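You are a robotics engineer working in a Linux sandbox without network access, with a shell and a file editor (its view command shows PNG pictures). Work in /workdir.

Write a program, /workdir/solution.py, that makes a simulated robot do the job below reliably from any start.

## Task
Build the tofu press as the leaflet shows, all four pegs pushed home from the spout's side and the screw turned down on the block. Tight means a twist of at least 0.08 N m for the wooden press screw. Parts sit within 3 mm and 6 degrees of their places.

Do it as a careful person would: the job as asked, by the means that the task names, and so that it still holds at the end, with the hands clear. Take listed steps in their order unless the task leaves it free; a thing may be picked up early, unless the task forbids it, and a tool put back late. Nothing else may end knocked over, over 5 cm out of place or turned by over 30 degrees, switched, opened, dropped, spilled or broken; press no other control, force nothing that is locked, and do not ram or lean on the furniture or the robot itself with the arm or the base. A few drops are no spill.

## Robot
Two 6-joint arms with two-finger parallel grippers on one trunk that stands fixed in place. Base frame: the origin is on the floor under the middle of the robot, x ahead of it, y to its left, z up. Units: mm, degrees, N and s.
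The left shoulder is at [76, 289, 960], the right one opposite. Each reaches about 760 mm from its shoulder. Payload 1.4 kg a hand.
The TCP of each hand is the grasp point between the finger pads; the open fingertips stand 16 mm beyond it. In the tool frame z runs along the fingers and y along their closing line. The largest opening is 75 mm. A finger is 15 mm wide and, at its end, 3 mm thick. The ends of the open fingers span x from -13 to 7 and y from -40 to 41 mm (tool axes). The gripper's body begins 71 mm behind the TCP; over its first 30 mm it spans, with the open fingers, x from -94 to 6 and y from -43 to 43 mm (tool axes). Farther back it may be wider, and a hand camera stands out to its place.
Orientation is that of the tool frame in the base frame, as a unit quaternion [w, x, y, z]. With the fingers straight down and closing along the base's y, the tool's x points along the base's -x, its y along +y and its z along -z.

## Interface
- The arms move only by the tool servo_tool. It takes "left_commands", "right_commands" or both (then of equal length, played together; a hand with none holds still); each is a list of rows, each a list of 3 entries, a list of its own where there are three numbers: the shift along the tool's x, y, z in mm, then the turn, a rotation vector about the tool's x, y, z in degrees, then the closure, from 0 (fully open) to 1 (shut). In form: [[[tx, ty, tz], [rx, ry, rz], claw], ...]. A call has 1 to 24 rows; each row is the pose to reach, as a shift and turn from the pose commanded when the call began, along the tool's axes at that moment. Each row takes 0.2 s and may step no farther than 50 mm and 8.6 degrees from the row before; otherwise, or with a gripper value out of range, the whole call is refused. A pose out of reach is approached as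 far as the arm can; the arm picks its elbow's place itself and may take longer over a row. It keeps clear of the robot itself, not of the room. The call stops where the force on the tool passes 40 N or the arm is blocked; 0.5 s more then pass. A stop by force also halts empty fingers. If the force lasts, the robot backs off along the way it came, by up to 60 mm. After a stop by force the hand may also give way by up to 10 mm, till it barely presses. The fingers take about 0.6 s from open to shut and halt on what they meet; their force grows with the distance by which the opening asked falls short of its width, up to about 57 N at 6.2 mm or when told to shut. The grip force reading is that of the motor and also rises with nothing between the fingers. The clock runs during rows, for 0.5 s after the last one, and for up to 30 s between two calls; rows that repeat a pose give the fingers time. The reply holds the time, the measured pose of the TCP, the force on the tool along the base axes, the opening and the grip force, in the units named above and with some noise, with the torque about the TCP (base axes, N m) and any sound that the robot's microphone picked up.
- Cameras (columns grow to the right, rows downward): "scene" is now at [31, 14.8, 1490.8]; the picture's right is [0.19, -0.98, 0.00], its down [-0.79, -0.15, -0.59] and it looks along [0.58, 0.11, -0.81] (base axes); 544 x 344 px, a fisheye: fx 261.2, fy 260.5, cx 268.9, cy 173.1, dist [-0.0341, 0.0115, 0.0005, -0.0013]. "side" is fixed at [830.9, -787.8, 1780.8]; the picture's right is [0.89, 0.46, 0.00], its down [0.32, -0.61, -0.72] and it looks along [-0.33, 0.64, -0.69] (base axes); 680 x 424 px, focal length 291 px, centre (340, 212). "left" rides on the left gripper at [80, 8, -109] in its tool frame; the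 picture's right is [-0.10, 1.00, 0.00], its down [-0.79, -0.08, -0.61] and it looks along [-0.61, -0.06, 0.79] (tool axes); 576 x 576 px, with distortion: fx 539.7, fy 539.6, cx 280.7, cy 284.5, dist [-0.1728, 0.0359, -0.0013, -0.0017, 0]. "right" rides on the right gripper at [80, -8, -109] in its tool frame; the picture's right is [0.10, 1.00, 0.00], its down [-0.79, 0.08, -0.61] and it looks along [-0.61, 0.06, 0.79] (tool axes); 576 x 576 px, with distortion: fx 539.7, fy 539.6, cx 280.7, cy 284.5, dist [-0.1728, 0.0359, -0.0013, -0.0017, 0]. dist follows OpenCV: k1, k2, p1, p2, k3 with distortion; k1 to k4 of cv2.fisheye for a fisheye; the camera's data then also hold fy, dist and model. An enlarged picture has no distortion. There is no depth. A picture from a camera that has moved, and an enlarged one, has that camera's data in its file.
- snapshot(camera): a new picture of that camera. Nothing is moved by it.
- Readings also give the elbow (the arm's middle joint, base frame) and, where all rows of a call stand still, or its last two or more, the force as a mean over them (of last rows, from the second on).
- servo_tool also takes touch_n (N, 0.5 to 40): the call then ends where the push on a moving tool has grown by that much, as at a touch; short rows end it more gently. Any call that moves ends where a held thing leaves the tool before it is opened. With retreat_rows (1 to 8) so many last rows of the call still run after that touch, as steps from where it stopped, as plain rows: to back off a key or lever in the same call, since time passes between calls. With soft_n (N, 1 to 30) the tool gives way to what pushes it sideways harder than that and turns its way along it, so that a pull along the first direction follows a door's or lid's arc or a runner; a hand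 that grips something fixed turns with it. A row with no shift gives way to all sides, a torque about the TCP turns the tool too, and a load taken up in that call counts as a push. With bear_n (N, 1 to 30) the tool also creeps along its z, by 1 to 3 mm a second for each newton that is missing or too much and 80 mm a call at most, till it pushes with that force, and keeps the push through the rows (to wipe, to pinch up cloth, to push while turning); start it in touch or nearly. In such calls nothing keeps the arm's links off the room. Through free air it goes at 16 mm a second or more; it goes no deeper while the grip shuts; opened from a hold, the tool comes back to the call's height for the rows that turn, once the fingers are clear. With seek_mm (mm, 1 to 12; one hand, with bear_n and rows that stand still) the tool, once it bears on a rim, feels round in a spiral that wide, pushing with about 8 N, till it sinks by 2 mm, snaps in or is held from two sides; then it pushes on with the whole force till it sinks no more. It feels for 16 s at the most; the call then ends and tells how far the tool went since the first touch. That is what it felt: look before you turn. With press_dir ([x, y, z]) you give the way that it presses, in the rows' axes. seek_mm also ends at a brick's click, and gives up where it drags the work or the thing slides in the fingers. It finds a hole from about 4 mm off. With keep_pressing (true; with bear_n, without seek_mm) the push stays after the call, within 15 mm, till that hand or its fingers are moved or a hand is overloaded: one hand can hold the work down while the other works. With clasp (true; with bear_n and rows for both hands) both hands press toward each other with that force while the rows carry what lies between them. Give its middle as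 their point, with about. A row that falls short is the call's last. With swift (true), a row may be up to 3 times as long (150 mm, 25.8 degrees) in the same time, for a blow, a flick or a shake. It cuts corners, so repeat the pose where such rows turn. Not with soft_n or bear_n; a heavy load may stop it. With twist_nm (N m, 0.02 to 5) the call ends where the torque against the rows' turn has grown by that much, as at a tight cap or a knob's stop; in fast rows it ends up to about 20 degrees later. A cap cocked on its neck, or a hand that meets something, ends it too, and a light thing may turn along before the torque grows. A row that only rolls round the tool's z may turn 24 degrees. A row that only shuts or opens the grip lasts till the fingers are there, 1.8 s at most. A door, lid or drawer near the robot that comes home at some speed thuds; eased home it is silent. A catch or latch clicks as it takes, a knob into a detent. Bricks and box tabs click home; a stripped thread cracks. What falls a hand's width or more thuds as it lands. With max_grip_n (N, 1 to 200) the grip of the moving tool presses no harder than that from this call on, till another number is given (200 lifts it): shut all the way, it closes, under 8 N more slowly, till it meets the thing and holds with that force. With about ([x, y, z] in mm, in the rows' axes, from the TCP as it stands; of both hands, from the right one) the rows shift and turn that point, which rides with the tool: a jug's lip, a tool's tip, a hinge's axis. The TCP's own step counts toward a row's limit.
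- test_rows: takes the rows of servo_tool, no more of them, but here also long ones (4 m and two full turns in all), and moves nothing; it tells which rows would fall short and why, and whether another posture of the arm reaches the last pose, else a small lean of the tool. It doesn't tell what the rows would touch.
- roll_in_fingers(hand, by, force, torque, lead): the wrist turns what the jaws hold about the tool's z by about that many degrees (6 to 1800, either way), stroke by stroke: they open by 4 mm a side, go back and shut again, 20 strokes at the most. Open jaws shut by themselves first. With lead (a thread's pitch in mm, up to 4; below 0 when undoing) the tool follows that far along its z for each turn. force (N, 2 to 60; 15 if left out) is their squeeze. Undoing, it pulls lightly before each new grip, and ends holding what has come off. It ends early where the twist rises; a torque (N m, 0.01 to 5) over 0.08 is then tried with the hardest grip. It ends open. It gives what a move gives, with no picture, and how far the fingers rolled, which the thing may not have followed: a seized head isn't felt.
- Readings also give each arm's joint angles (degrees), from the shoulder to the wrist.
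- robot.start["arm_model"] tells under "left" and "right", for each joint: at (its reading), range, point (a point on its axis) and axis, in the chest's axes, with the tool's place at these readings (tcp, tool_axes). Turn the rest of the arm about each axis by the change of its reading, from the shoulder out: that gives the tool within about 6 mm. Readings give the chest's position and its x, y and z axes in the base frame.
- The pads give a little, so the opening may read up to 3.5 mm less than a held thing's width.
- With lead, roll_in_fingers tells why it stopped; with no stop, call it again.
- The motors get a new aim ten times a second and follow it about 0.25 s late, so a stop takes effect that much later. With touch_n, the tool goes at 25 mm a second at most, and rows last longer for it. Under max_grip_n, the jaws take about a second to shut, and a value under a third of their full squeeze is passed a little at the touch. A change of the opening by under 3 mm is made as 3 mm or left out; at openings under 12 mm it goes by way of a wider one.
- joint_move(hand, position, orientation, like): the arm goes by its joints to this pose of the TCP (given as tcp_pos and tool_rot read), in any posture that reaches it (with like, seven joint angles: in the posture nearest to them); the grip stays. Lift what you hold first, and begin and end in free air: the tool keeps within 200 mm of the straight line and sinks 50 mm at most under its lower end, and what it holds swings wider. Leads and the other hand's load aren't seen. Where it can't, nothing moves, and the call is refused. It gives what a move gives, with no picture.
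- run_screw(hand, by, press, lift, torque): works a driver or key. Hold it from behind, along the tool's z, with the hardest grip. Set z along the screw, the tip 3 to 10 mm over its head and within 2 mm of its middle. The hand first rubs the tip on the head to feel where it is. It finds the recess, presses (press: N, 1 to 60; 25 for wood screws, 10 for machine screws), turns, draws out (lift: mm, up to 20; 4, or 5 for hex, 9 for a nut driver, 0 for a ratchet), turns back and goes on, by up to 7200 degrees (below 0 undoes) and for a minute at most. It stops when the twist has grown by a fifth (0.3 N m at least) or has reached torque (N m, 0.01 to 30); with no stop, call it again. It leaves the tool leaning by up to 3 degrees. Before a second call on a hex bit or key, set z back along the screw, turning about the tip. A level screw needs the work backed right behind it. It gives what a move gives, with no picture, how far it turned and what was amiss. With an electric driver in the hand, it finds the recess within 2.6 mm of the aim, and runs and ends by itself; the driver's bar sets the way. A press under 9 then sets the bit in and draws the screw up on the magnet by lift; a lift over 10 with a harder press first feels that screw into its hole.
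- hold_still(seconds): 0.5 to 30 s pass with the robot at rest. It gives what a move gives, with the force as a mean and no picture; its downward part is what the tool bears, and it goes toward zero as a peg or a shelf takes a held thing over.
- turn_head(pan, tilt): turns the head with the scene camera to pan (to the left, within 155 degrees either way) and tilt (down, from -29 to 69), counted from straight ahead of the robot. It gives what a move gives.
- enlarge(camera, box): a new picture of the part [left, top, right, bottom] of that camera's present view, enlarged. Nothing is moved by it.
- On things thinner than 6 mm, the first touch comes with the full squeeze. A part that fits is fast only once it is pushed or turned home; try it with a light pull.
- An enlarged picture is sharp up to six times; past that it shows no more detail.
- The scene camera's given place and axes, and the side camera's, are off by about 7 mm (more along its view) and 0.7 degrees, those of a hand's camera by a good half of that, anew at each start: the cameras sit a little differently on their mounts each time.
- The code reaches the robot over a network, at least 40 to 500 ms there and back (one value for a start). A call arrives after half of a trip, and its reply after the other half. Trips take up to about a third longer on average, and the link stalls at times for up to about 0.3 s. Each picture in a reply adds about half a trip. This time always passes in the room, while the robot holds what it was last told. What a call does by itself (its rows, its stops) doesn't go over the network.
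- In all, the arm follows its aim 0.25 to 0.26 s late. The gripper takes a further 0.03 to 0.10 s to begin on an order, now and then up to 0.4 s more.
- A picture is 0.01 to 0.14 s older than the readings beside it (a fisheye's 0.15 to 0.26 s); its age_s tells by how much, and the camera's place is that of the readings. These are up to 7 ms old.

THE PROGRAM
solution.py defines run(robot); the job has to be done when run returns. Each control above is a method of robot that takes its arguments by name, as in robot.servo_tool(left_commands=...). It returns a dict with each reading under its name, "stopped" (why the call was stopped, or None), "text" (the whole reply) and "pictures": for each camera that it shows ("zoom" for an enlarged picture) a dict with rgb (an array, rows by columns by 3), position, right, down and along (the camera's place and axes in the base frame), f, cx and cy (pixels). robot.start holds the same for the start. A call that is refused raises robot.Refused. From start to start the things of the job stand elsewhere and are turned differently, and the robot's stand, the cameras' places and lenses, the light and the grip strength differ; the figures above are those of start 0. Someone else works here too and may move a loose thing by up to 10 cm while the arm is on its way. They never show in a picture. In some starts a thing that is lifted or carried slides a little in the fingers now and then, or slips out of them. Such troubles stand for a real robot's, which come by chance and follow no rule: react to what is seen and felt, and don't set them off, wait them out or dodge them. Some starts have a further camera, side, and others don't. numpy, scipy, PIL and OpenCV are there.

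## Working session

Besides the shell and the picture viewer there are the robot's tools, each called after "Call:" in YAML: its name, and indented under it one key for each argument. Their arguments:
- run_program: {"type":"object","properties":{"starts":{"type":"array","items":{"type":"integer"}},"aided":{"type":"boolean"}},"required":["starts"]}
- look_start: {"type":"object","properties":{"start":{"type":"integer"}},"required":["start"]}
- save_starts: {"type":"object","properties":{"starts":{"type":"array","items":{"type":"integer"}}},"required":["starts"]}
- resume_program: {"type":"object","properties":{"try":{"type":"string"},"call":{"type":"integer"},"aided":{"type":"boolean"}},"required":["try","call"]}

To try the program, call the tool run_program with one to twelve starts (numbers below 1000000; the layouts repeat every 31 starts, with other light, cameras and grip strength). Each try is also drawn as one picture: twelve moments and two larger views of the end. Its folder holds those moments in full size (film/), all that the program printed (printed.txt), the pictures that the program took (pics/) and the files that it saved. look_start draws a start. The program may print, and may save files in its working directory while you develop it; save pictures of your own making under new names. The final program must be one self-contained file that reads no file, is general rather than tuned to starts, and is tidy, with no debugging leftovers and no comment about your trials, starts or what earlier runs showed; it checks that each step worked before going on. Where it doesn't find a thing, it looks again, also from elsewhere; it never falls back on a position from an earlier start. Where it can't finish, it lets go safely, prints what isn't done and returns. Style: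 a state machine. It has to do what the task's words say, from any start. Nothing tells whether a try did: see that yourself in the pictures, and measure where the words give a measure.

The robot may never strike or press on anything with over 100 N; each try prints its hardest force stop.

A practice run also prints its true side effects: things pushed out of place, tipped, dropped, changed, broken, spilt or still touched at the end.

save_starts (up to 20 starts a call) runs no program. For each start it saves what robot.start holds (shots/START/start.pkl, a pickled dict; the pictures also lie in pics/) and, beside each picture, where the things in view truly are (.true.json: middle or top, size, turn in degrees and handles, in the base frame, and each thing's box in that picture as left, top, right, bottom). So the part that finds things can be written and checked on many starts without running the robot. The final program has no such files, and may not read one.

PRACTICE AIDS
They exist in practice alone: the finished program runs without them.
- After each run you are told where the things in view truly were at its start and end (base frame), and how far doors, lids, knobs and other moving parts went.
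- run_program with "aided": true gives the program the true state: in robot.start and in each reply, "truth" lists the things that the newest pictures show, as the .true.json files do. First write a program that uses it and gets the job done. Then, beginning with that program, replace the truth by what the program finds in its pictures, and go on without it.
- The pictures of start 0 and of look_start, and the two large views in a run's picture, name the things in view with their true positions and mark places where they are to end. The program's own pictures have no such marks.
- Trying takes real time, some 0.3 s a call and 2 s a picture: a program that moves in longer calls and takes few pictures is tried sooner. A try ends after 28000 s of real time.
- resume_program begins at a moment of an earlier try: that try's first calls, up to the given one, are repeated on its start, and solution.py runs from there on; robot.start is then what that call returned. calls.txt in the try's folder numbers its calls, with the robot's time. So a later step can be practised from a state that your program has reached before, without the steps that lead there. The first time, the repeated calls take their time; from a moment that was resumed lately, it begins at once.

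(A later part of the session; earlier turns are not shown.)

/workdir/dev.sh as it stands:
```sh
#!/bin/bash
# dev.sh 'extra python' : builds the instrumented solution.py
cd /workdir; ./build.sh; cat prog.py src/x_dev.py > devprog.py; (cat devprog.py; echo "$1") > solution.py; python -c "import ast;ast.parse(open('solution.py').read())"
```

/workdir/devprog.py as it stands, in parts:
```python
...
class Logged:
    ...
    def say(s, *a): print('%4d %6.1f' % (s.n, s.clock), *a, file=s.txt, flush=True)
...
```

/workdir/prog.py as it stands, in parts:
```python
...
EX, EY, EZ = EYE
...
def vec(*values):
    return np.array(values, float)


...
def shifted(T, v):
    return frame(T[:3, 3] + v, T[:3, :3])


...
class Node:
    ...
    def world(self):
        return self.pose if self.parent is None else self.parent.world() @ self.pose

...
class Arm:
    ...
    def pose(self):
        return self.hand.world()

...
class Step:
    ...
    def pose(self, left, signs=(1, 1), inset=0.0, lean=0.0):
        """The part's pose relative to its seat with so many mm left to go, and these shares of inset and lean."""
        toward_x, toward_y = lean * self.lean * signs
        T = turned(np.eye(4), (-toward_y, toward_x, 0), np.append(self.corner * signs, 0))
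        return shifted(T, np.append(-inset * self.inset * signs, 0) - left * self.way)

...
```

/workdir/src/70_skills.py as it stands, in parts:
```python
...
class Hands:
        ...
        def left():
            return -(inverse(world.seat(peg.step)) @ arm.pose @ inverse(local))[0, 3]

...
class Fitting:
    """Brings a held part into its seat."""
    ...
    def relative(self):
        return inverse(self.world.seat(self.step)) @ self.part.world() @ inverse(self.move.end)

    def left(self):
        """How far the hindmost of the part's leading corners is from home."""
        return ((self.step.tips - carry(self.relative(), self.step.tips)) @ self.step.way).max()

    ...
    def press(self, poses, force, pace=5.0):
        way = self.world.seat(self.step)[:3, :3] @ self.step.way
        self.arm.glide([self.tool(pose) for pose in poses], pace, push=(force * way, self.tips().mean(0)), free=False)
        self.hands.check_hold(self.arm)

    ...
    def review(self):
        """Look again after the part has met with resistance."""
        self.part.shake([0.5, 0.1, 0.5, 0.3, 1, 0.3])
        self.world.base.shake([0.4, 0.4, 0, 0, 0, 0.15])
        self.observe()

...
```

```bash
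cd /workdir; cat src/40_arm.py
```

```text
# ---------------------------------------------------------------- the arms

def about(axis, degrees):
    """Rotation matrices about one of the axes, for any array of angles."""
    angle = np.radians(degrees)
    R = np.zeros(np.shape(angle) + (3, 3))
    a, b = (axis + 1) % 3, (axis + 2) % 3
    R[..., axis, axis] = 1
    R[..., a, a] = R[..., b, b] = np.cos(angle)
    R[..., b, a], R[..., a, b] = np.sin(angle), -np.sin(angle)
    return R


def frames(p, R):
    T = np.zeros(np.broadcast_shapes(np.shape(p)[:-1], np.shape(R)[:-2]) + (4, 4))
    T[..., :3, :3], T[..., :3, 3], T[..., 3, 3] = R, p, 1
    return T


class Linkage:
    """Kinematics of one arm, from its first joint; all methods but the Jacobian take arrays of postures or poses."""
    LIMITS = np.array([[-148, 173], [-88, 118], [13.76, 175], [-88, 88], [2, 178], [-118, 118]])
    LINKS, SHOULDER, KINK, TCP = vec(264, 252.24, 74), 20.0, 13.76, vec(44, 0, 166.3)

    def __init__(self, side):
        self.side = side

    def points(self, q):
        """Shoulder, elbow, and both wrist joints."""
        slopes = np.radians(np.cumsum(q[..., 1:4], -1) - vec(0, self.KINK, 0))
        out, up = (np.cumsum(np.insert(self.LINKS * f(slopes), 0, 0, -1), -1) for f in (np.sin, np.cos))
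        out, bearing = out + self.SHOULDER, np.radians(self.side * q[..., :1])
        return np.stack([out * np.cos(bearing), out * np.sin(bearing), up], -1)

    def forward(self, q):
        R = (about(2, self.side * q[..., 0]) @ about(1, q[..., 1:4].sum(-1))
             @ about(0, self.side * (q[..., 4] - 90)) @ about(2, self.side * q[..., 5]))
        return frames(self.points(q)[..., 3, :] + R @ self.TCP, R)

    def solve(self, T):
        """Joint angles for tool poses, and the room (degrees, or mm of reach) that they leave."""
        wrist = T[..., :3, 3] - T[..., :3, :3] @ self.TCP
        bearing = np.degrees(np.arctan2(wrist[..., 1], wrist[..., 0]))
        R = about(2, -bearing) @ T[..., :3, :3]
        roll = -np.degrees(np.arcsin(np.clip(R[..., 1, 2], -1, 1)))
        pitch = (np.degrees(np.arctan2(R[..., 0, 2], R[..., 2, 2])) + 30) % 360 - 30
        R = about(0, -roll) @ about(1, -pitch) @ R
        spin = np.degrees(np.arctan2(R[..., 1, 0], R[..., 0, 0]))
        upper, fore, last = self.LINKS
        out = np.hypot(wrist[..., 0], wrist[..., 1]) - self.SHOULDER - last * np.sin(np.radians(pitch))
        up = wrist[..., 2] - last * np.cos(np.radians(pitch))
        span = np.hypot(out, up)
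        bend = np.arccos(np.clip((span ** 2 - upper ** 2 - fore ** 2) / (2 * upper * fore), -1, 1))
        lift = np.degrees(np.arctan2(out, up) - np.arctan2(fore * np.sin(bend), upper + fore * np.cos(bend)))
        elbow = np.degrees(bend) + self.KINK
        q = np.stack([self.side * bearing, lift, elbow, pitch - lift - elbow, 90 + self.side * roll, self.side * spin], -1)
        return q, np.minimum(upper + fore - span, self.room(q) + 99 * (span > upper + fore))

    def room(self, q):
        return np.minimum(q - self.LIMITS[:, 0], self.LIMITS[:, 1] - q).min(-1)

    def feasible(self, q):
        """The nearest postures within the limits; an elbow that is too straight is bent with the hand kept on its line."""
        bend = np.maximum(self.KINK + 5 - q[..., 2:3], 0)
        return np.clip(q + bend * vec(0, -0.5, 1, -0.5, 0, 0), self.LIMITS[:, 0] + 1, self.LIMITS[:, 1] - 1)

    def jacobian(self, q, origin):
        """Motion (mm, radians) about an origin for a degree of each joint."""
        plane = about(2, self.side * q[0])
        roll = plane @ about(1, q[1:4].sum())[:, 0]
        axes = np.radians([self.side * EZ, plane[:, 1], plane[:, 1], plane[:, 1], self.side * roll,
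                           self.side * self.forward(q)[:3, 2]])
        pivots = np.vstack([0 * EZ, self.points(q)[[0, 1, 2, 3, 3]]])
        return np.vstack([np.cross(axes, origin - pivots).T, axes.T])


class Joints(Node):
    """The tool's frame on an arm; its six uncertain numbers are what the joints' readings are off by."""

    def __init__(self, belief, linkage, stand):
        super().__init__(belief, "joints", np.eye(4), stand)
        self.linkage, self.q, self.offset = linkage, np.zeros(6), np.zeros(6)

    def twist(self, origin):
        stand = self.parent.world()
        return np.kron(np.eye(2), stand[:3, :3]) @ self.linkage.jacobian(self.q + self.offset, carry(inverse(stand), origin))

    def nudge(self, step):
        self.state = self.offset + step

    @property
    def state(self):
        return self.offset

    @state.setter
    def state(self, offset):
        self.offset, self.pose = offset, self.linkage.forward(self.q + offset)


class Trouble(Exception):
    """Something did not go as planned; the state machine takes stock and goes on from there."""


class Arm:
    """An arm with its hand and camera. Poses are true ones; postures are in terms of the readings."""
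    FRICTION = vec(0.38, 0.75, 0.55, 0.38, 0.4, 0.36)
    STIFFNESS = vec(1.4, 1.4, 1.4, 0.175, 0.175, 0.175)
    OFFSETS = vec(0.15, 0.7, 0.35, 2.5, 1.4, 2.5)
    WOBBLE, PLAY = vec(0.7, 0.4, 0.6, 0.08, 0.08, 0.08), 0.11
    OPEN, TRUNK = 75.0, vec(155, 420, 930)
    BULK = np.array([(85, 0, -115, 35), (-90, 0, -85, 20), (-44, 0, -166, 40)] + [(x, s * 55, -70, 15) for x in (-90, 0) for s in BOTH])

    def __init__(self, world, name, side):
        start, belief = world.robot.start, world.belief
        self.world, self.name, self.side = world, name, side
        self.linkage, self.root = Linkage(side), vec(*start["chest position"]) + vec(60, -300 * side, 0)
        self.stand = Node(belief, "stand", frame(self.root, turn((0, -0.6, 0))))
        self.joints = Joints(belief, self.linkage, self.stand)
        self.hand = Node(belief, name, np.eye(4), self.joints)
        self.mount = inverse(self._tool(start)) @ camera_pose(start["pictures"][name])
        self.eye = Eye(belief, name, self.mount.copy(), self.hand)
        self.fingers = [Fixture(shape, self.hand) for shape in FINGERS]
        self.limbs = [Fixture(shape, self.stand) for shape in (LIMB, LIMB, WRIST)]
        self.covers = self.fingers + [Fixture(PALM, self.hand), Fixture(CUFFS[side], self.hand)] + self.limbs
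        self.stand.loosen([9, 4, 3, 0.35, 0.4, 0.45])
        self.joints.loosen(self.OFFSETS)
        self.hand.loosen(self.WOBBLE)
        self.eye.loosen([4, 2.5, 4.5, 0.3, 0.3, 0.3])
        self.bias, self.friction = np.zeros(6), self.FRICTION.copy()
        self.claw, self.held, self.load, self.span = 0.0, None, 0.0, 0.0
        self.read(start)
        self.aim = self.q
        self.parking = self.linkage.solve(frame(vec(170, -230 * side, 50), np.diag([-1.0, 1, -1])))[0]

    def _tool(self, reply):
        w, x, y, z = reply[self.name + "_tool_rot"]
        return frame(reply[self.name + "_tcp_pos"], Rotation.from_quat([x, y, z, w]).as_matrix())

    @property
    def q(self):
        return self.joints.q

    @property
    def pose(self):
        return self.hand.world()

    @property
    def parked(self):
        return np.abs(self.q - self.parking).max() < 8

    def read(self, reply):
        self.width = reply[self.name + "_gripper_width"]
        for finger, side in zip(self.fingers, BOTH):
            finger.pose = frame((0, side * self.width / 2, 0))
        self.note(self._tool(reply))

    def note(self, tool):
        """Take in a reading of the tool's pose; a move lets the hand stray anew, mostly by the first joint's play."""
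        q = self.linkage.solve(shifted(tool, -self.root))[0]
        step, self.joints.q = np.abs(q - self.q), q
        self.joints.nudge(0)
        T = self.joints.pose
        swing = np.append(np.radians(np.cross(EZ, T[:3, 3])) @ T[:3, :3], T[2, :3])
        self.hand.fade(np.exp(-0.5 * min(step.max(), 1) - step.max() / 8), np.c_[np.diag(self.WOBBLE), self.PLAY * swing])
        self.joints.loosen(0.015 * np.sqrt(step))
        points = self.linkage.points(self.q)
        for limb, a, b in zip(self.limbs, points, points[1:3]):
            along = unit(b - a)
            across = unit(np.cross(EZ, points[2]))
            limb.pose = frame(a, np.c_[np.cross(across, along), across, along])
        self.limbs[2].pose = inverse(self.stand.pose) @ self.wrist(self.pose)

    def wrist(self, T):
        """Frames of the link that carries the wrist's motors, for tool poses."""
        centre = T[..., :3, 3] - T[..., :3, :3] @ Linkage.TCP
        across = unit(np.cross(EZ, centre - self.stand.pose[:3, 3]))
        axis = unit(np.cross(across, T[..., :3, 2]))
        return frames(centre, np.stack([axis, across, np.cross(axis, across)], -1))

    def solve(self, T):
        """Postures for true tool poses, and the room that they leave."""
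        q, room = self.linkage.solve(inverse(self.stand.pose) @ T @ inverse(self.hand.pose))
        q = q - self.joints.offset
        return q, np.minimum(np.minimum(room, self.linkage.room(q)), self.off_trunk(q))

    def off_trunk(self, q):
        """How far the hand and its camera keep from the robot's trunk."""
        T = self.linkage.forward(q)
        centres = self.BULK[:, :3] @ np.swapaxes(T[..., :3, :3], -1, -2) + T[..., None, :3, 3] + self.root
        excess = np.maximum(np.abs(centres) - self.TRUNK, 0)
        return (np.linalg.norm(excess, axis=-1) - self.BULK[:, 3]).min(-1)

    def forward(self, q):
        return self.stand.pose @ self.linkage.forward(q + self.joints.offset) @ self.hand.pose

    def give(self, q, force, point):
        """By how much the soft joints yield when a point of the tool exerts a force."""
        rows = self.linkage.jacobian(q, carry(self.linkage.forward(q), point))[:3]
        return np.degrees(force @ rows) / 1000 / self.STIFFNESS

    def spaced(self, start, path, shift, rot):
        """The path with points put in, so that no step is longer than this."""
        out = []
        for q in path:
            poses = self.linkage.forward(np.linspace(start, q, 9))
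            moved = np.linalg.norm(np.diff(poses[:, :3, 3], axis=0), axis=1).max()
            spun = np.linalg.norm(turn_of(poses[1:, :3, :3] @ poses[:-1, :3, :3].transpose(0, 2, 1)), axis=1).max()
            count = int(max(8 * moved / shift, 8 * spun / rot, np.abs(q - start).max() / (1.5 * rot)) + 1)
            out += list(np.linspace(start, q, count + 1)[1:])
            start = q
        return out

    def send(self, aims, **options):
        """Play joint aims, with the claw as it is set."""
        aims = self.spaced(self.aim, aims, 46, 8)
        while aims:
            chunk, aims = aims[:24], aims[24:]
            poses = inverse(self.linkage.forward(self.aim)) @ self.linkage.forward(np.array(chunk))
            rows = [[T[:3, 3].tolist(), turn_of(T).tolist(), self.claw] for T in poses]
            reply = self.world.servo(**{self.name + "_commands": rows}, **options)
            if reply["stopped"] or "out of reach" in reply["text"]:
                self.anchor(reply)
                raise Trouble(f"the {self.name} arm was stopped: {reply['stopped'] or 'out of reach'}")
            self.aim = chunk[-1]

    def anchor(self, reply):
        """After a move that was cut short, aim at where the arm is, so that the aim is known again."""
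        self.aim = self.q
        self.read(self.world.robot.joint_move(hand=self.name, position=list(reply[self.name + "_tcp_pos"]),
                                              orientation=list(reply[self.name + "_tool_rot"]),
                                              like=list(reply[self.name + "_joint angles"])))

    def follow(self, path, push=None, free=True, **options):
        """Run through postures, aiming ahead by the joints' friction and by what bears the load.

        A push is a force and the point of the tool that is to exert it; it builds up over the first rows.
        After a move through free air, what the joints missed by is learnt.
        """
        if not len(path):
            return
        aims, way, last = [], np.zeros(6), self.q
        for k, q in enumerate(path):
            moving = np.abs(q - last) > 0.04
            way, last = np.where(moving, np.sign(q - last), way), np.where(moving, q, last)
            aim = q + self.bias
            if self.held:
                aim = aim + self.give(q, self.load * EZ, carry(self.held.pose, self.held.kind.centre))
            lead = self.friction * way
            if push:
                extra = self.give(q, *push) * min((k + 1) / 2, 1)
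                aim, lead = aim + extra, np.where(np.abs(extra) > 0.5, self.friction * np.sign(extra), lead)
            aims.append(aim + lead)
        self.send(self.linkage.feasible(np.array(aims + [aims[-1] if push else aim])), **options)
        if free:
            missed = np.clip(path[-1] - self.q, -0.8, 0.8)
            self.bias = np.clip(self.bias + 0.35 * missed, -2.5, 2.5)
            self.friction = np.clip(self.friction + 0.08 * missed * way, 0.6 * self.FRICTION, 1.5 * self.FRICTION)

    def glide(self, poses, pace=8.0, **how):
        """Move the tool along straight lines through poses, by about so many mm a row."""
        stations, last = [], self.pose
        for T in poses:
            shift, rot = gap(last, T)
            count = int(max(length(shift), 1.5 * length(rot)) / pace + 1)
            stations += [between(last, T, (k + 1) / count) for k in range(count)]
            last = T
        path, room = self.solve(np.array(stations))
        if how.get("free", True) and room[len(room) // 2:].min() < -3:
            raise Trouble(f"the {self.name} arm does not reach")
        self.follow(path, **how)

    def settle(self, T, within, tries=4, points=None):
        """Correct until the tool, or some points that ride with it, are this near to a pose."""
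        points = vec(0, 0, 10)[None] if points is None else points
        for k in range(tries + 1):
            if (np.abs(carry(T, points) - carry(self.pose, points)) < within).all():
                return True
            if k < tries:
                self.glide([T], 4)
        return False

    def jaws(self, opening, force=200):
        """Set the fingers' opening; at zero they shut on what is between them."""
        self.claw = float(np.clip(1 - opening / self.OPEN, 0, 1))
        self.send([self.aim], max_grip_n=force)

    def ease(self):
        """Stop pushing: aim at where the arm is."""
        self.send([self.q + self.bias] * 2)
```

```bash
cd /workdir; cat > m4.py <<'E'
import sys,re,glob
nums=lambda s:[float(x) for x in re.findall(r'-?\d+\.\d*',s)]
for d in sorted(glob.glob('runs/02[012345]*')):
    cur=None; out=''
    try: L=open(d+'/dev.txt')
    except: continue
    last=None
    for l in L:
        w=l.split()
        if len(w)<3 or not w[0].isdigit(): continue
        k=w[2]
        if k=='OBSERVE': last=nums(l.split('rel')[1])
        if k in('PLAN','RECOVER') or k=='SEATED':
            if cur and cur['t']=='long' and k=='SEATED': out+=' | %s x%+.1f fin%+.1f'%(cur['h'],last[0],nums(l)[1])
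            if cur and cur['t']=='end' and cur['p']:
                P=cur['p']; i=next((i for i,p in enumerate(P) if p[2]<37.5),0)
                out+=' | E%s n%d%s'%(cur['h'],sum(1 for p in P[i+1:] if 25.9<p[2]<40),'' if k=='SEATED' else 'F')
            cur=None
            if k=='PLAN' and w[3] in('end','long') and 'step None' not in l:
                cur=dict(t=w[3],h=w[5][0]+l.split('step')[1].replace(' ','')[:(-2 if w[3]=='long' else 1)],p=[])
        elif cur and k=='PRESS': cur['p'].append(nums(l.split('rel')[1])[:6])
    print(d[5:].replace('start',''),out)
E
python3 m4.py | cut -c1-150
```

```text
020_62  | l0(-1,-1) x+0.1 fin-0.1 | l1(1,-1) x+0.1 fin+0.1 | El2 n0 | El3 n1
020_63  | l0(-1,-1) x-0.6 fin-0.3 | l1(-1,-1) x+0.1 fin+0.0 | El2 n2 | El3 n3F | El3 n0
020_66  | l0(-1,-1) x-0.1 fin+0.1 | l1(-1,-1) x+0.1 fin+0.1 | El2 n0
020_68  | l0(-1,1) x+0.5 fin+0.2 | l1(-1,-1) x+0.3 fin+0.7 | Er2 n53F | r1(-1,-1) x+0.6 fin+0.5 | Er2 n0 | El3 n0
020_71  | l0(1,-1) x+0.2 fin+0.1 | l1(1,-1) x+0.9 fin+0.4 | El2 n7F | r0(-1,-1) x+0.2 fin+0.2 | El2 n1
020_72  | l0(1,-1) x+0.9 fin+0.4 | l1(-1,-1) x-0.5 fin-0.2 | El2 n2 | El3 n0
020_73  | l0(-1,-1) x+0.3 fin+0.0 | l1(-1,-1) x-0.1 fin+0.0 | El2 n1 | El3 n0
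020_74  | l0(1,-1) x+1.2 fin+0.5 | l1(1,-1) x+0.1 fin-0.0 | El2 n0 | El3 n0
020_76  | l0(1,-1) x+0.2 fin+0.1 | l1(-1,-1) x+0.4 fin+0.2 | El2 n1 | El3 n0
020_78  | l0(1,-1) x+1.0 fin+0.3 | l1(-1,-1) x+0.3 fin+0.1 | El2 n1 | El3 n0
020_79  | l0(1,-1) x-0.1 fin+0.0 | l1(1,-1) x-0.1 fin+0.1 | El2 n0 | El3 n2
020_80  | l0(-1,-1) x+0.0 fin-0.0 | l1(-1,-1) x-0.0 fin-0.3 | Er2 n55F | r0(-1,-1) x+0.5 fin+0.3 | r1(-1,-1) x+0.1 fin+0.1 | Er2 n0 | El3 n2
021_68 
022_44 
023_110  | l0(1,-1) x+0.7 fin+0.4 | l1(-1,-1) x+0.0 fin+0.0 | El2 n2 | El3 n0
023_20  | l0(-1,-1) x+0.9 fin+0.7 | l1(-1,-1) x+0.0 fin-0.0 | El2 n0 | El3 n0
023_21  | l0(1,1) x+0.1 fin+0.1 | l1(1,-1) x+0.5 fin+0.2 | El2 n0 | El3 n0
023_22  | l0(-1,-1) x+0.9 fin+0.5 | l1(-1,-1) x+0.1 fin-0.0 | Er2 n17 | El3 n1
023_23  | l0(-1,-1) x+0.9 fin+0.1 | l1(-1,-1) x+0.2 fin+0.0 | El2 n0 | El3 n0
023_24  | l0(1,-1) x+0.8 fin+0.3 | l1(1,-1) x+0.2 fin-0.0 | El2 n0 | El3 n2
023_25  | l0(-1,-1) x+0.1 fin+0.0 | l1(-1,-1) x+0.6 fin+0.6 | Er2 n41 | El3 n0
023_26  | l0(1,-1) x+0.8 fin+0.4 | l1(-1,-1) x+0.1 fin-0.1 | El2 n3 | El3 n0
023_27  | l0(1,-1) x-0.0 fin+0.2 | l1(-1,1) x+0.1 fin+0.0 | El2 n0 | El3 n1
023_28  | l0(1,-1) x+0.5 fin+0.2 | l1(-1,-1) x+0.5 fin+0.1 | El2 n0 | El3 n3
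023_29  | l0(1,-1) x+0.8 fin+0.3 | l1(1,-1) x+0.6 fin+0.2 | El2 n17 | El3 n4F | El3 n0
023_30  | l0(-1,-1) x+0.1 fin-0.0 | l1(1,-1) x+0.0 fin-0.0 | El2 n1F
024_124  | l0(1,-1) x+0.9 fin+0.4 | l1(1,-1) x+0.3 fin+0.1 | El2 n0 | El3 n0
024_125  | l0(1,-1) x+0.1 fin-0.0 | l1(-1,-1) x+0.3 fin+0.3 | El2 n1 | El3 n0
024_126  | l0(-1,-1) x+0.4 fin+0.2 | l1(-1,-1) x+0.1 fin+0.0 | El2 n0 | El3 n0
024_127  | l0(1,-1) x+0.5 fin+0.4 | l1(1,-1) x+0.5 fin+0.0 | El2 n0 | El3 n12F | El3 n1
024_128  | l0(-1,-1) x+0.3 fin+0.2 | l1(-1,-1) x+0.3 fin+0.1 | El2 n0 | El3 n0
024_129  | l0(-1,-1) x+0.5 fin-0.0 | l1(-1,-1) x+0.3 fin+0.2 | El2 n3 | El3 n0
024_130  | l0(-1,-1) x+0.6 fin+0.5 | l1(-1,-1) x-0.4 fin-0.1 | Er2 n1 | El3 n0
024_131  | l0(-1,-1) x-0.2 fin-0.0 | l1(1,-1) x-0.1 fin+0.0 | El2 n0 | El3 n0
024_132  | l0(-1,-1) x-0.0 fin+0.1 | l1(1,-1) x+0.1 fin+0.0 | El2 n0 | El3 n3
024_133  | l0(-1,-1) x-0.5 fin-0.0 | l1(1,-1) x+0.5 fin+0.1 | El2 n1F
024_134  | l0(1,-1) x+0.3 fin+0.2 | l1(-1,-1) x+0.1 fin+0.1 | El2 n1 | El3 n0
024_30  | l0(-1,-1) x+0.6 fin+0.2 | l1(1,-1) x-0.1 fin-0.2 | El2 n0 | El3 n0
025_135  | l0(-1,-1) x+0.7 fin+0.4 | l1(-1,-1) x-0.2 fin-0.2 | El2 n0 | El3 n0
025_136  | l0(1,-1) x+1.1 fin+0.5 | l1(1,-1) x+0.2 fin+0.1 | El2 n0 | El3 n0
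025_137  | l0(1,-1) x+0.2 fin+0.0 | l1(1,-1) x+0.3 fin+0.0 | El2 n1 | El3 n68F | El2 n0
025_138  | l0(1,-1) x+0.9 fin+0.3 | l1(-1,-1) x-0.3 fin-0.1 | El2 n0 | El3 n16
025_139  | l0(1,-1) x+0.7 fin+0.3 | l1(1,-1) x+0.6 fin+0.1 | El2 n0 | El3 n17
025_140  | l0(1,-1) x+0.7 fin+0.3 | l1(-1,-1) x+0.4 fin+0.0 | El2 n0 | El3 n0
025_142  | l0(-1,-1) x+0.8 fin+0.3 | l1(-1,-1) x-0.2 fin-0.1 | Er2 n51F | Er2 n0 | El3 n0
025_143  | l0(-1,1) x+0.4 fin+0.0 | l1(-1,-1) x+0.3 fin+0.1 | El2 n0 | El3 n0
025_154  | l0(1,-1) x+0.5 fin+0.2 | l1(1,-1) x-0.0 fin+0.0 | El2 n34F | El2 n0 | El3 n2
025_155  | l0(-1,-1) x+0.7 fin+0.5 | l1(1,-1) x+0.8 fin+0.4 | El2 n0 | El3 n2
025_159  | l0(-1,-1) x+0.3 fin+0.3
025_164  | l0(1,1) x+0.8 fin+0.4 | l1(1,-1) x+0.4 fin+0.2 | El2 n0 | El3 n0
```

```bash
cd /workdir; for r in 020_start68 020_start80 023_start22 023_start25 025_start142 025_start154 025_start138 025_start139 023_start29; do echo $r; python3 - $r <<'E'
import sys,re
nums=lambda s:[float(x) for x in re.findall(r'-?\d+\.\d*',s)]
on=False; out=[]; prev=None
for l in open('runs/%s/dev.txt'%sys.argv[1]):
    w=l.split()
    if len(w)<3: continue
    if w[2]=='PLAN': on=w[3]=='end'
    if on and w[2]=='PRESS': prev=nums(l.split('rel')[1])
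    if on and w[2]=='OBSERVE':
        v=nums(l.split('rel')[1])
        if 26<v[2]<30.7: out.append('(%.1f %.1f z%.0f yaw%.1f)'%(v[0],v[1],v[2],v[5]))
print(' '.join(out))
E
done
```

```text
020_start68
(3.7 0.4 z31 yaw0.2) (2.3 -0.6 z26 yaw0.2) (2.1 -0.0 z26 yaw-0.0) (2.2 -0.4 z27 yaw0.4) (3.6 -0.7 z27 yaw0.2) (3.5 -0.4 z27 yaw0.2) (2.6 -0.1 z28 yaw-0.1) (3.3 -0.8 z27 yaw0.0) (3.5 -0.5 z27 yaw0.0) (3.6 -0.5 z28 yaw-0.1)
020_start80
(4.8 -0.0 z28 yaw-0.0) (1.3 1.0 z30 yaw0.5) (1.2 1.5 z30 yaw-0.1) (1.4 0.5 z29 yaw0.3) (1.1 1.8 z30 yaw-0.4) (3.6 0.4 z29 yaw-0.4) (5.4 0.2 z28 yaw-0.0) (2.3 0.3 z29 yaw0.1) (4.2 -0.1 z29 yaw0.0) (4.1 0.5 z29 yaw-0.2) (4.0 -1.1 z29 yaw0.3) (5.3 -1.4 z28 yaw-0.0)
023_start22
(2.8 0.0 z30 yaw0.0) (4.1 -0.4 z31 yaw0.4)
023_start25
(2.3 -0.6 z31 yaw-0.2) (-0.5 -0.5 z29 yaw-0.1) (6.6 -0.1 z30 yaw-0.2) (5.6 -0.4 z30 yaw-0.1) (0.4 -0.4 z28 yaw0.1)
025_start142
(2.5 -0.2 z30 yaw-0.3) (0.0 0.8 z29 yaw0.3) (3.5 1.6 z30 yaw0.8) (4.2 -0.7 z30 yaw-0.1) (1.7 -0.4 z30 yaw-0.1) (4.1 -0.2 z31 yaw0.1) (2.7 -0.7 z30 yaw0.2)
025_start154
(4.5 0.3 z30 yaw0.4) (2.4 0.4 z30 yaw0.1) (4.9 0.1 z30 yaw0.1) (3.7 0.3 z30 yaw0.2) (4.9 0.2 z30 yaw0.4) (5.5 0.2 z30 yaw0.2) (5.3 -0.2 z30 yaw-0.0) (-0.8 1.4 z31 yaw0.3)
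025_start138
(2.1 0.1 z30 yaw0.1) (4.7 -0.0 z30 yaw0.2) (5.7 0.1 z30 yaw0.0)
025_start139

023_start29
(2.1 0.2 z30 yaw-0.3) (2.3 0.6 z30 yaw0.0) (3.9 0.5 z30 yaw-0.1) (5.3 0.4 z30 yaw0.0) (1.0 -0.1 z30 yaw-0.3)
```

```bash
cd /workdir; cat > src/e8.py <<'E'
RESUME = '/workdir/runs/025_start142/ck/j0138_fit.pkl'
def _cross(self):
    step, drift, flat, r = self.step, self.drift(), vec(1, 0.5, 0), self.world.robot
    error = 0.7 * flat * self.relative()[:3, 3]
    r.say('X drift', drift)
    for peck in range(30):
        side = (0, -1, 1, -2, 0.5)[peck % 5]; high = peck % 2
        spot = vec(side, 0, 0)
        def at(down, sway=0): return shifted(step.pose(step.crossing - down), spot - error + drift * np.clip(down - 0.5, 0, 6) + sway * EY)
        self.press([at(d) for d in ((-14, -13, -2) if high else (-4, -3))], 0, 3)
        a = self.relative()[:3, 3]
        self.press([at(d) for d in (0.5, 6.5)], 0, 3)
        b = self.relative()[:3, 3]; c = e = None
        if self.left() > step.crossing - 3.5:
            self.review(); c = self.relative()[:3, 3]
            self.press([at(5, 4), at(5, -4), at(6.5)], 0, 2)
            e = self.relative()[:3, 3]
        error = np.clip(error + 0.6 * flat * (a - spot), -4, 4)
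        ok = None
        if self.left() < step.crossing - 3.5:
            self.press([at(11)], 0, 3); ok = self.left()
        r.say('X', peck, 'side', side, 'high', high, 'before', a, 'after', b, 'seen', c, 'swept', e, 'OK %.1f' % ok if ok else '', 'upset' * self.upset)
    raise KeyboardInterrupt
Fitting.cross = _cross
_run = run
def run(robot):
    try: _run(robot)
    except KeyboardInterrupt: pass
E
./dev.sh "$(cat src/e8.py)"; grep -n "^ *13[6-9] " runs/025_start142/calls.txt | cut -c1-100
```

```text
136:136 258.6 s servo_tool
137:137 260.5 s servo_tool
138:138 260.7 s enlarge
139:139 267.6 s servo_tool
```

Call:
resume_program:
  try: "025_start142"
  call: 138

```text
start 142: the program ran to its end; ended at 544 s after 167 calls; force stops 0; side effects: tofu end is still touched; picture: runs/026_start142/film.png
truly, at the start (base frame, mm): tofu press base middle [510.0, -140.0, 771.0], turned -89.0 degrees; long side board middle [612.0, 186.0, 781.0], turned -87.0 degrees; long side board middle [557.0, 183.0, 781.0], turned -87.0 degrees; short end board middle [500.0, 226.0, 777.0], turned -87.0 degrees; short end board middle [445.0, 223.0, 777.0], turned -87.0 degrees; slatted drain grate middle [363.0, -438.0, 755.0], turned -90.0 degrees; press lid middle [466.0, -437.0, 776.0], turned -90.0 degrees; round pressure block middle [476.0, 97.0, 760.0], turned -87.0 degrees; press upright middle [611.0, -438.0, 757.0], turned 0.0 degrees; press upright middle [549.0, -438.0, 757.0], turned 0.0 degrees; cross beam middle [477.0, -569.0, 758.0], turned 0.0 degrees; locking peg middle [363.0, 277.0, 755.0], turned -87.0 degrees; locking peg middle [365.0, 233.0, 755.0], turned -87.0 degrees; locking peg middle [366.0, 189.0, 755.0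], turned -87.0 degrees; locking peg middle [368.0, 145.0, 755.0], turned -87.0 degrees; wooden press screw middle [351.0, -269.0, 749.0], turned -1.0 degrees
truly, at the end (base frame, mm): tofu press base middle [457.0, -132.0, 771.0], turned -88.0 degrees; long side board middle [423.0, -132.0, 795.0], turned -88.0 degrees; long side board middle [515.0, -130.0, 795.0], turned -88.0 degrees; short end board middle [500.0, 226.0, 777.0], turned -87.0 degrees; short end board middle [470.0, -201.0, 863.0], turned -178.0 degrees; slatted drain grate middle [363.0, -438.0, 755.0], turned -90.0 degrees; press lid middle [466.0, -437.0, 776.0], turned -90.0 degrees; round pressure block middle [476.0, 97.0, 760.0], turned -87.0 degrees; press upright middle [611.0, -438.0, 757.0], turned 0.0 degrees; press upright middle [549.0, -438.0, 757.0], turned 0.0 degrees; cross beam middle [477.0, -569.0, 758.0], turned 0.0 degrees; locking peg middle [363.0, 277.0, 755.0], turned -87.0 degrees; locking peg middle [365.0, 233.0, 755.0], turned -87.0 degrees; locking peg middle [367.0, 189.0, 755.0], turned -87.0 degrees; locking peg middle [368.0, 145.0, 755.0], turned -87.0 degrees; wooden press screw middle [347.0, -650.0, 749.0], turned -69.0 degrees
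```

```bash
cd /workdir; grep " X " runs/026_start142/dev.txt | cut -c13-200
```

```text
X drift [-1.1 -0.3  0. ]
X 0 side 0 high 0 before [-0.5 -0.9 29.1] after [-1.3  0.3 28. ] seen [-1.6  0.3 28.8] swept [-1.9  1.4 26.4]  
X 1 side -1 high 1 before [-1.5 -1.6 30.4] after [-3.5  0.7 27.4] seen [-3.8 -0.2 28.4] swept [-1.5  0.7 26.2]  
X 2 side 1 high 0 before [ 2.7 -0.6 32. ] after [-1.7  0.9 27.1] seen [-1.6 -0.3 28.1] swept [-1.6  1.1 24.1] OK 18.5 
X 3 side -2 high 1 before [-3.7  1.3 28.7] after [-6.  -0.5 27.3] seen [-6.4  0.6 28.3] swept [-8.4  2.1 23.1] OK 19.6 upset
X 4 side 0.5 high 0 before [ 2.1 -0.4 32.4] after [-2.1  0.9 28.3] seen [-1.7 -0.5 29.5] swept [-1.9  1.2 25.7]  
X 5 side 0 high 1 before [-0.4 -2.  30.4] after [-1.9  2.  28.8] seen [-1.5  0.3 29.6] swept [-1.7  0.6 27.5]  
X 6 side -1 high 0 before [-1.6 -0.1 32.2] after [-2.2  2.  28.8] seen [-2.6  1.  29.5] swept [-2.9  0.6 27.8]  
X 7 side 1 high 1 before [ 1.6  0.2 30. ] after [-2.3  1.6 28.5] seen [-2.3  0.  29.2] swept [-0.7  0.9 27.8]  
X 8 side -2 high 0 before [-1.7 -0.9 31.8] after [-3.5  1.5 29.5] seen [-2.9 -0.1 29.4] swept [-2.9 -0.3 27.5]  
X 9 side 0.5 high 1 before [-0.1 -0.6 30.1] after [-0.9  1.6 29. ] seen [-1.1  0.2 29.1] swept [-2.5 -0.1 27.4]  
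X 10 side 0 high 0 before [-1.5 -1.  30.5] after [-3.4  2.  28.7] seen [-4.9  0.6 29.4] swept [ 0.4  1.  28. ]  
X 11 side -1 high 1 before [-1.1  0.1 29.7] after [-0.8  2.6 29.6] seen [-1.1  1.  30.4] swept [-2.4  0.6 25.5]  
X 12 side 1 high 0 before [ 1.7  0.3 31. ] after [-1.4  1.7 28.7] seen [-1.2  0.7 29.9] swept [-1.7  0.9 23.4] OK 18.2 
X 13 side -2 high 1 before [-2.3  1.5 29.7] after [-6.2 -1.8 26.2] seen [-6.8  0.2 27.5] swept [-7.8  1.6 22.4] OK 20.0 
X 14 side 0.5 high 0 before [-0.6  1.2 30. ] after [-1.4 -1.1 27.8] seen [-1.4 -0.2 28.9] swept [-1.   1.7 25.9]  
X 15 side 0 high 1 before [ 3.  -1.1 32.7] after [ 2.6  2.3 31.9] seen [ 5.3  0.1 25.1] swept [-1.6  1.  26.9]  
X 16 side -1 high 0 before [-2.1 -0.8 31.6] after [-5.8  0.8 27.2] seen [-8.6  0.6 29. ] swept [-3.   0.5 27.3]  
X 17 side 1 high 1 before [ 0.5 -0.6 29.4] after [-1.6  1.3 27.8] seen [-2.2  0.2 28.9] swept [-2.1  1.4 24.2] OK 25.6 
X 18 side -2 high 0 before [-1.9  1.8 31.1] after [-3.7  1.8 28.2] seen [-2.7  0.  28.2] swept [-5.3 -0.1 26.4]  upset
X 19 side 0.5 high 1 before [ 0.5 -0.6 30.6] after [-3.1  0.8 27.1] seen [-3.8  0.3 27.7] swept [-2.8  0.2 27. ]  upset
X 20 side 0 high 0 before [ 0.1  0.8 32.3] after [-2.8 -1.3 27.8] seen [-3.4  0.  28.6] swept [-2.1  1.  27.1]  
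X 21 side -1 high 1 before [ 0.9 -2.3 30.5] after [-4.6  0.6 26.6] seen [-5.1 -0.4 27.3] swept [-5.2  0.  23.7] OK 25.0 upset
X 22 side 1 high 0 before [ 0.4 -0.6 32.5] after [-6.   1.4 25.2] seen None swept None OK 25.7 upset
X 23 side -2 high 1 before [-2.3  1.2 30.4] after [-5.6  2.  27.9] seen [-6.   0.6 29. ] swept [-3.9  0.5 27.4]  
X 24 side 0.5 high 0 before [-0.5 -0.7 30.2] after [-2.1  0.6 28.3] seen [-1.7 -0.3 28.5] swept [-1.6 -0.2 26.7]  
X 25 side 0 high 1 before [ 0.2 -0.7 30.4] after [-2.8  1.7 27.8] seen [-4.2  0.7 28.8] swept [-1.   0.4 26.9]  
X 26 side -1 high 0 before [-1.5 -0.8 31. ] after [-2.7  0.7 27.9] seen [-3.2  0.2 28.6] swept [-1.8  0.3 27.5]  
X 27 side 1 high 1 before [ 1.2 -0.3 29.5] after [ 0.6  5.  29.7] seen [-0.2  4.4 30.8] swept [ 1.4  3.  28.8]  
X 28 side -2 high 0 before [-2.6  0.9 30.4] after [-2.   3.5 29.3] seen [-3.   3.7 31. ] swept [-1.4  0.7 27.7]  
X 29 side 0.5 high 1 before [ 0.8  0.3 28.8] after [-0.7  2.3 29.5] seen [-1.1  1.8 30.8] swept [-2.4  1.4 24.5] OK 24.9 
```

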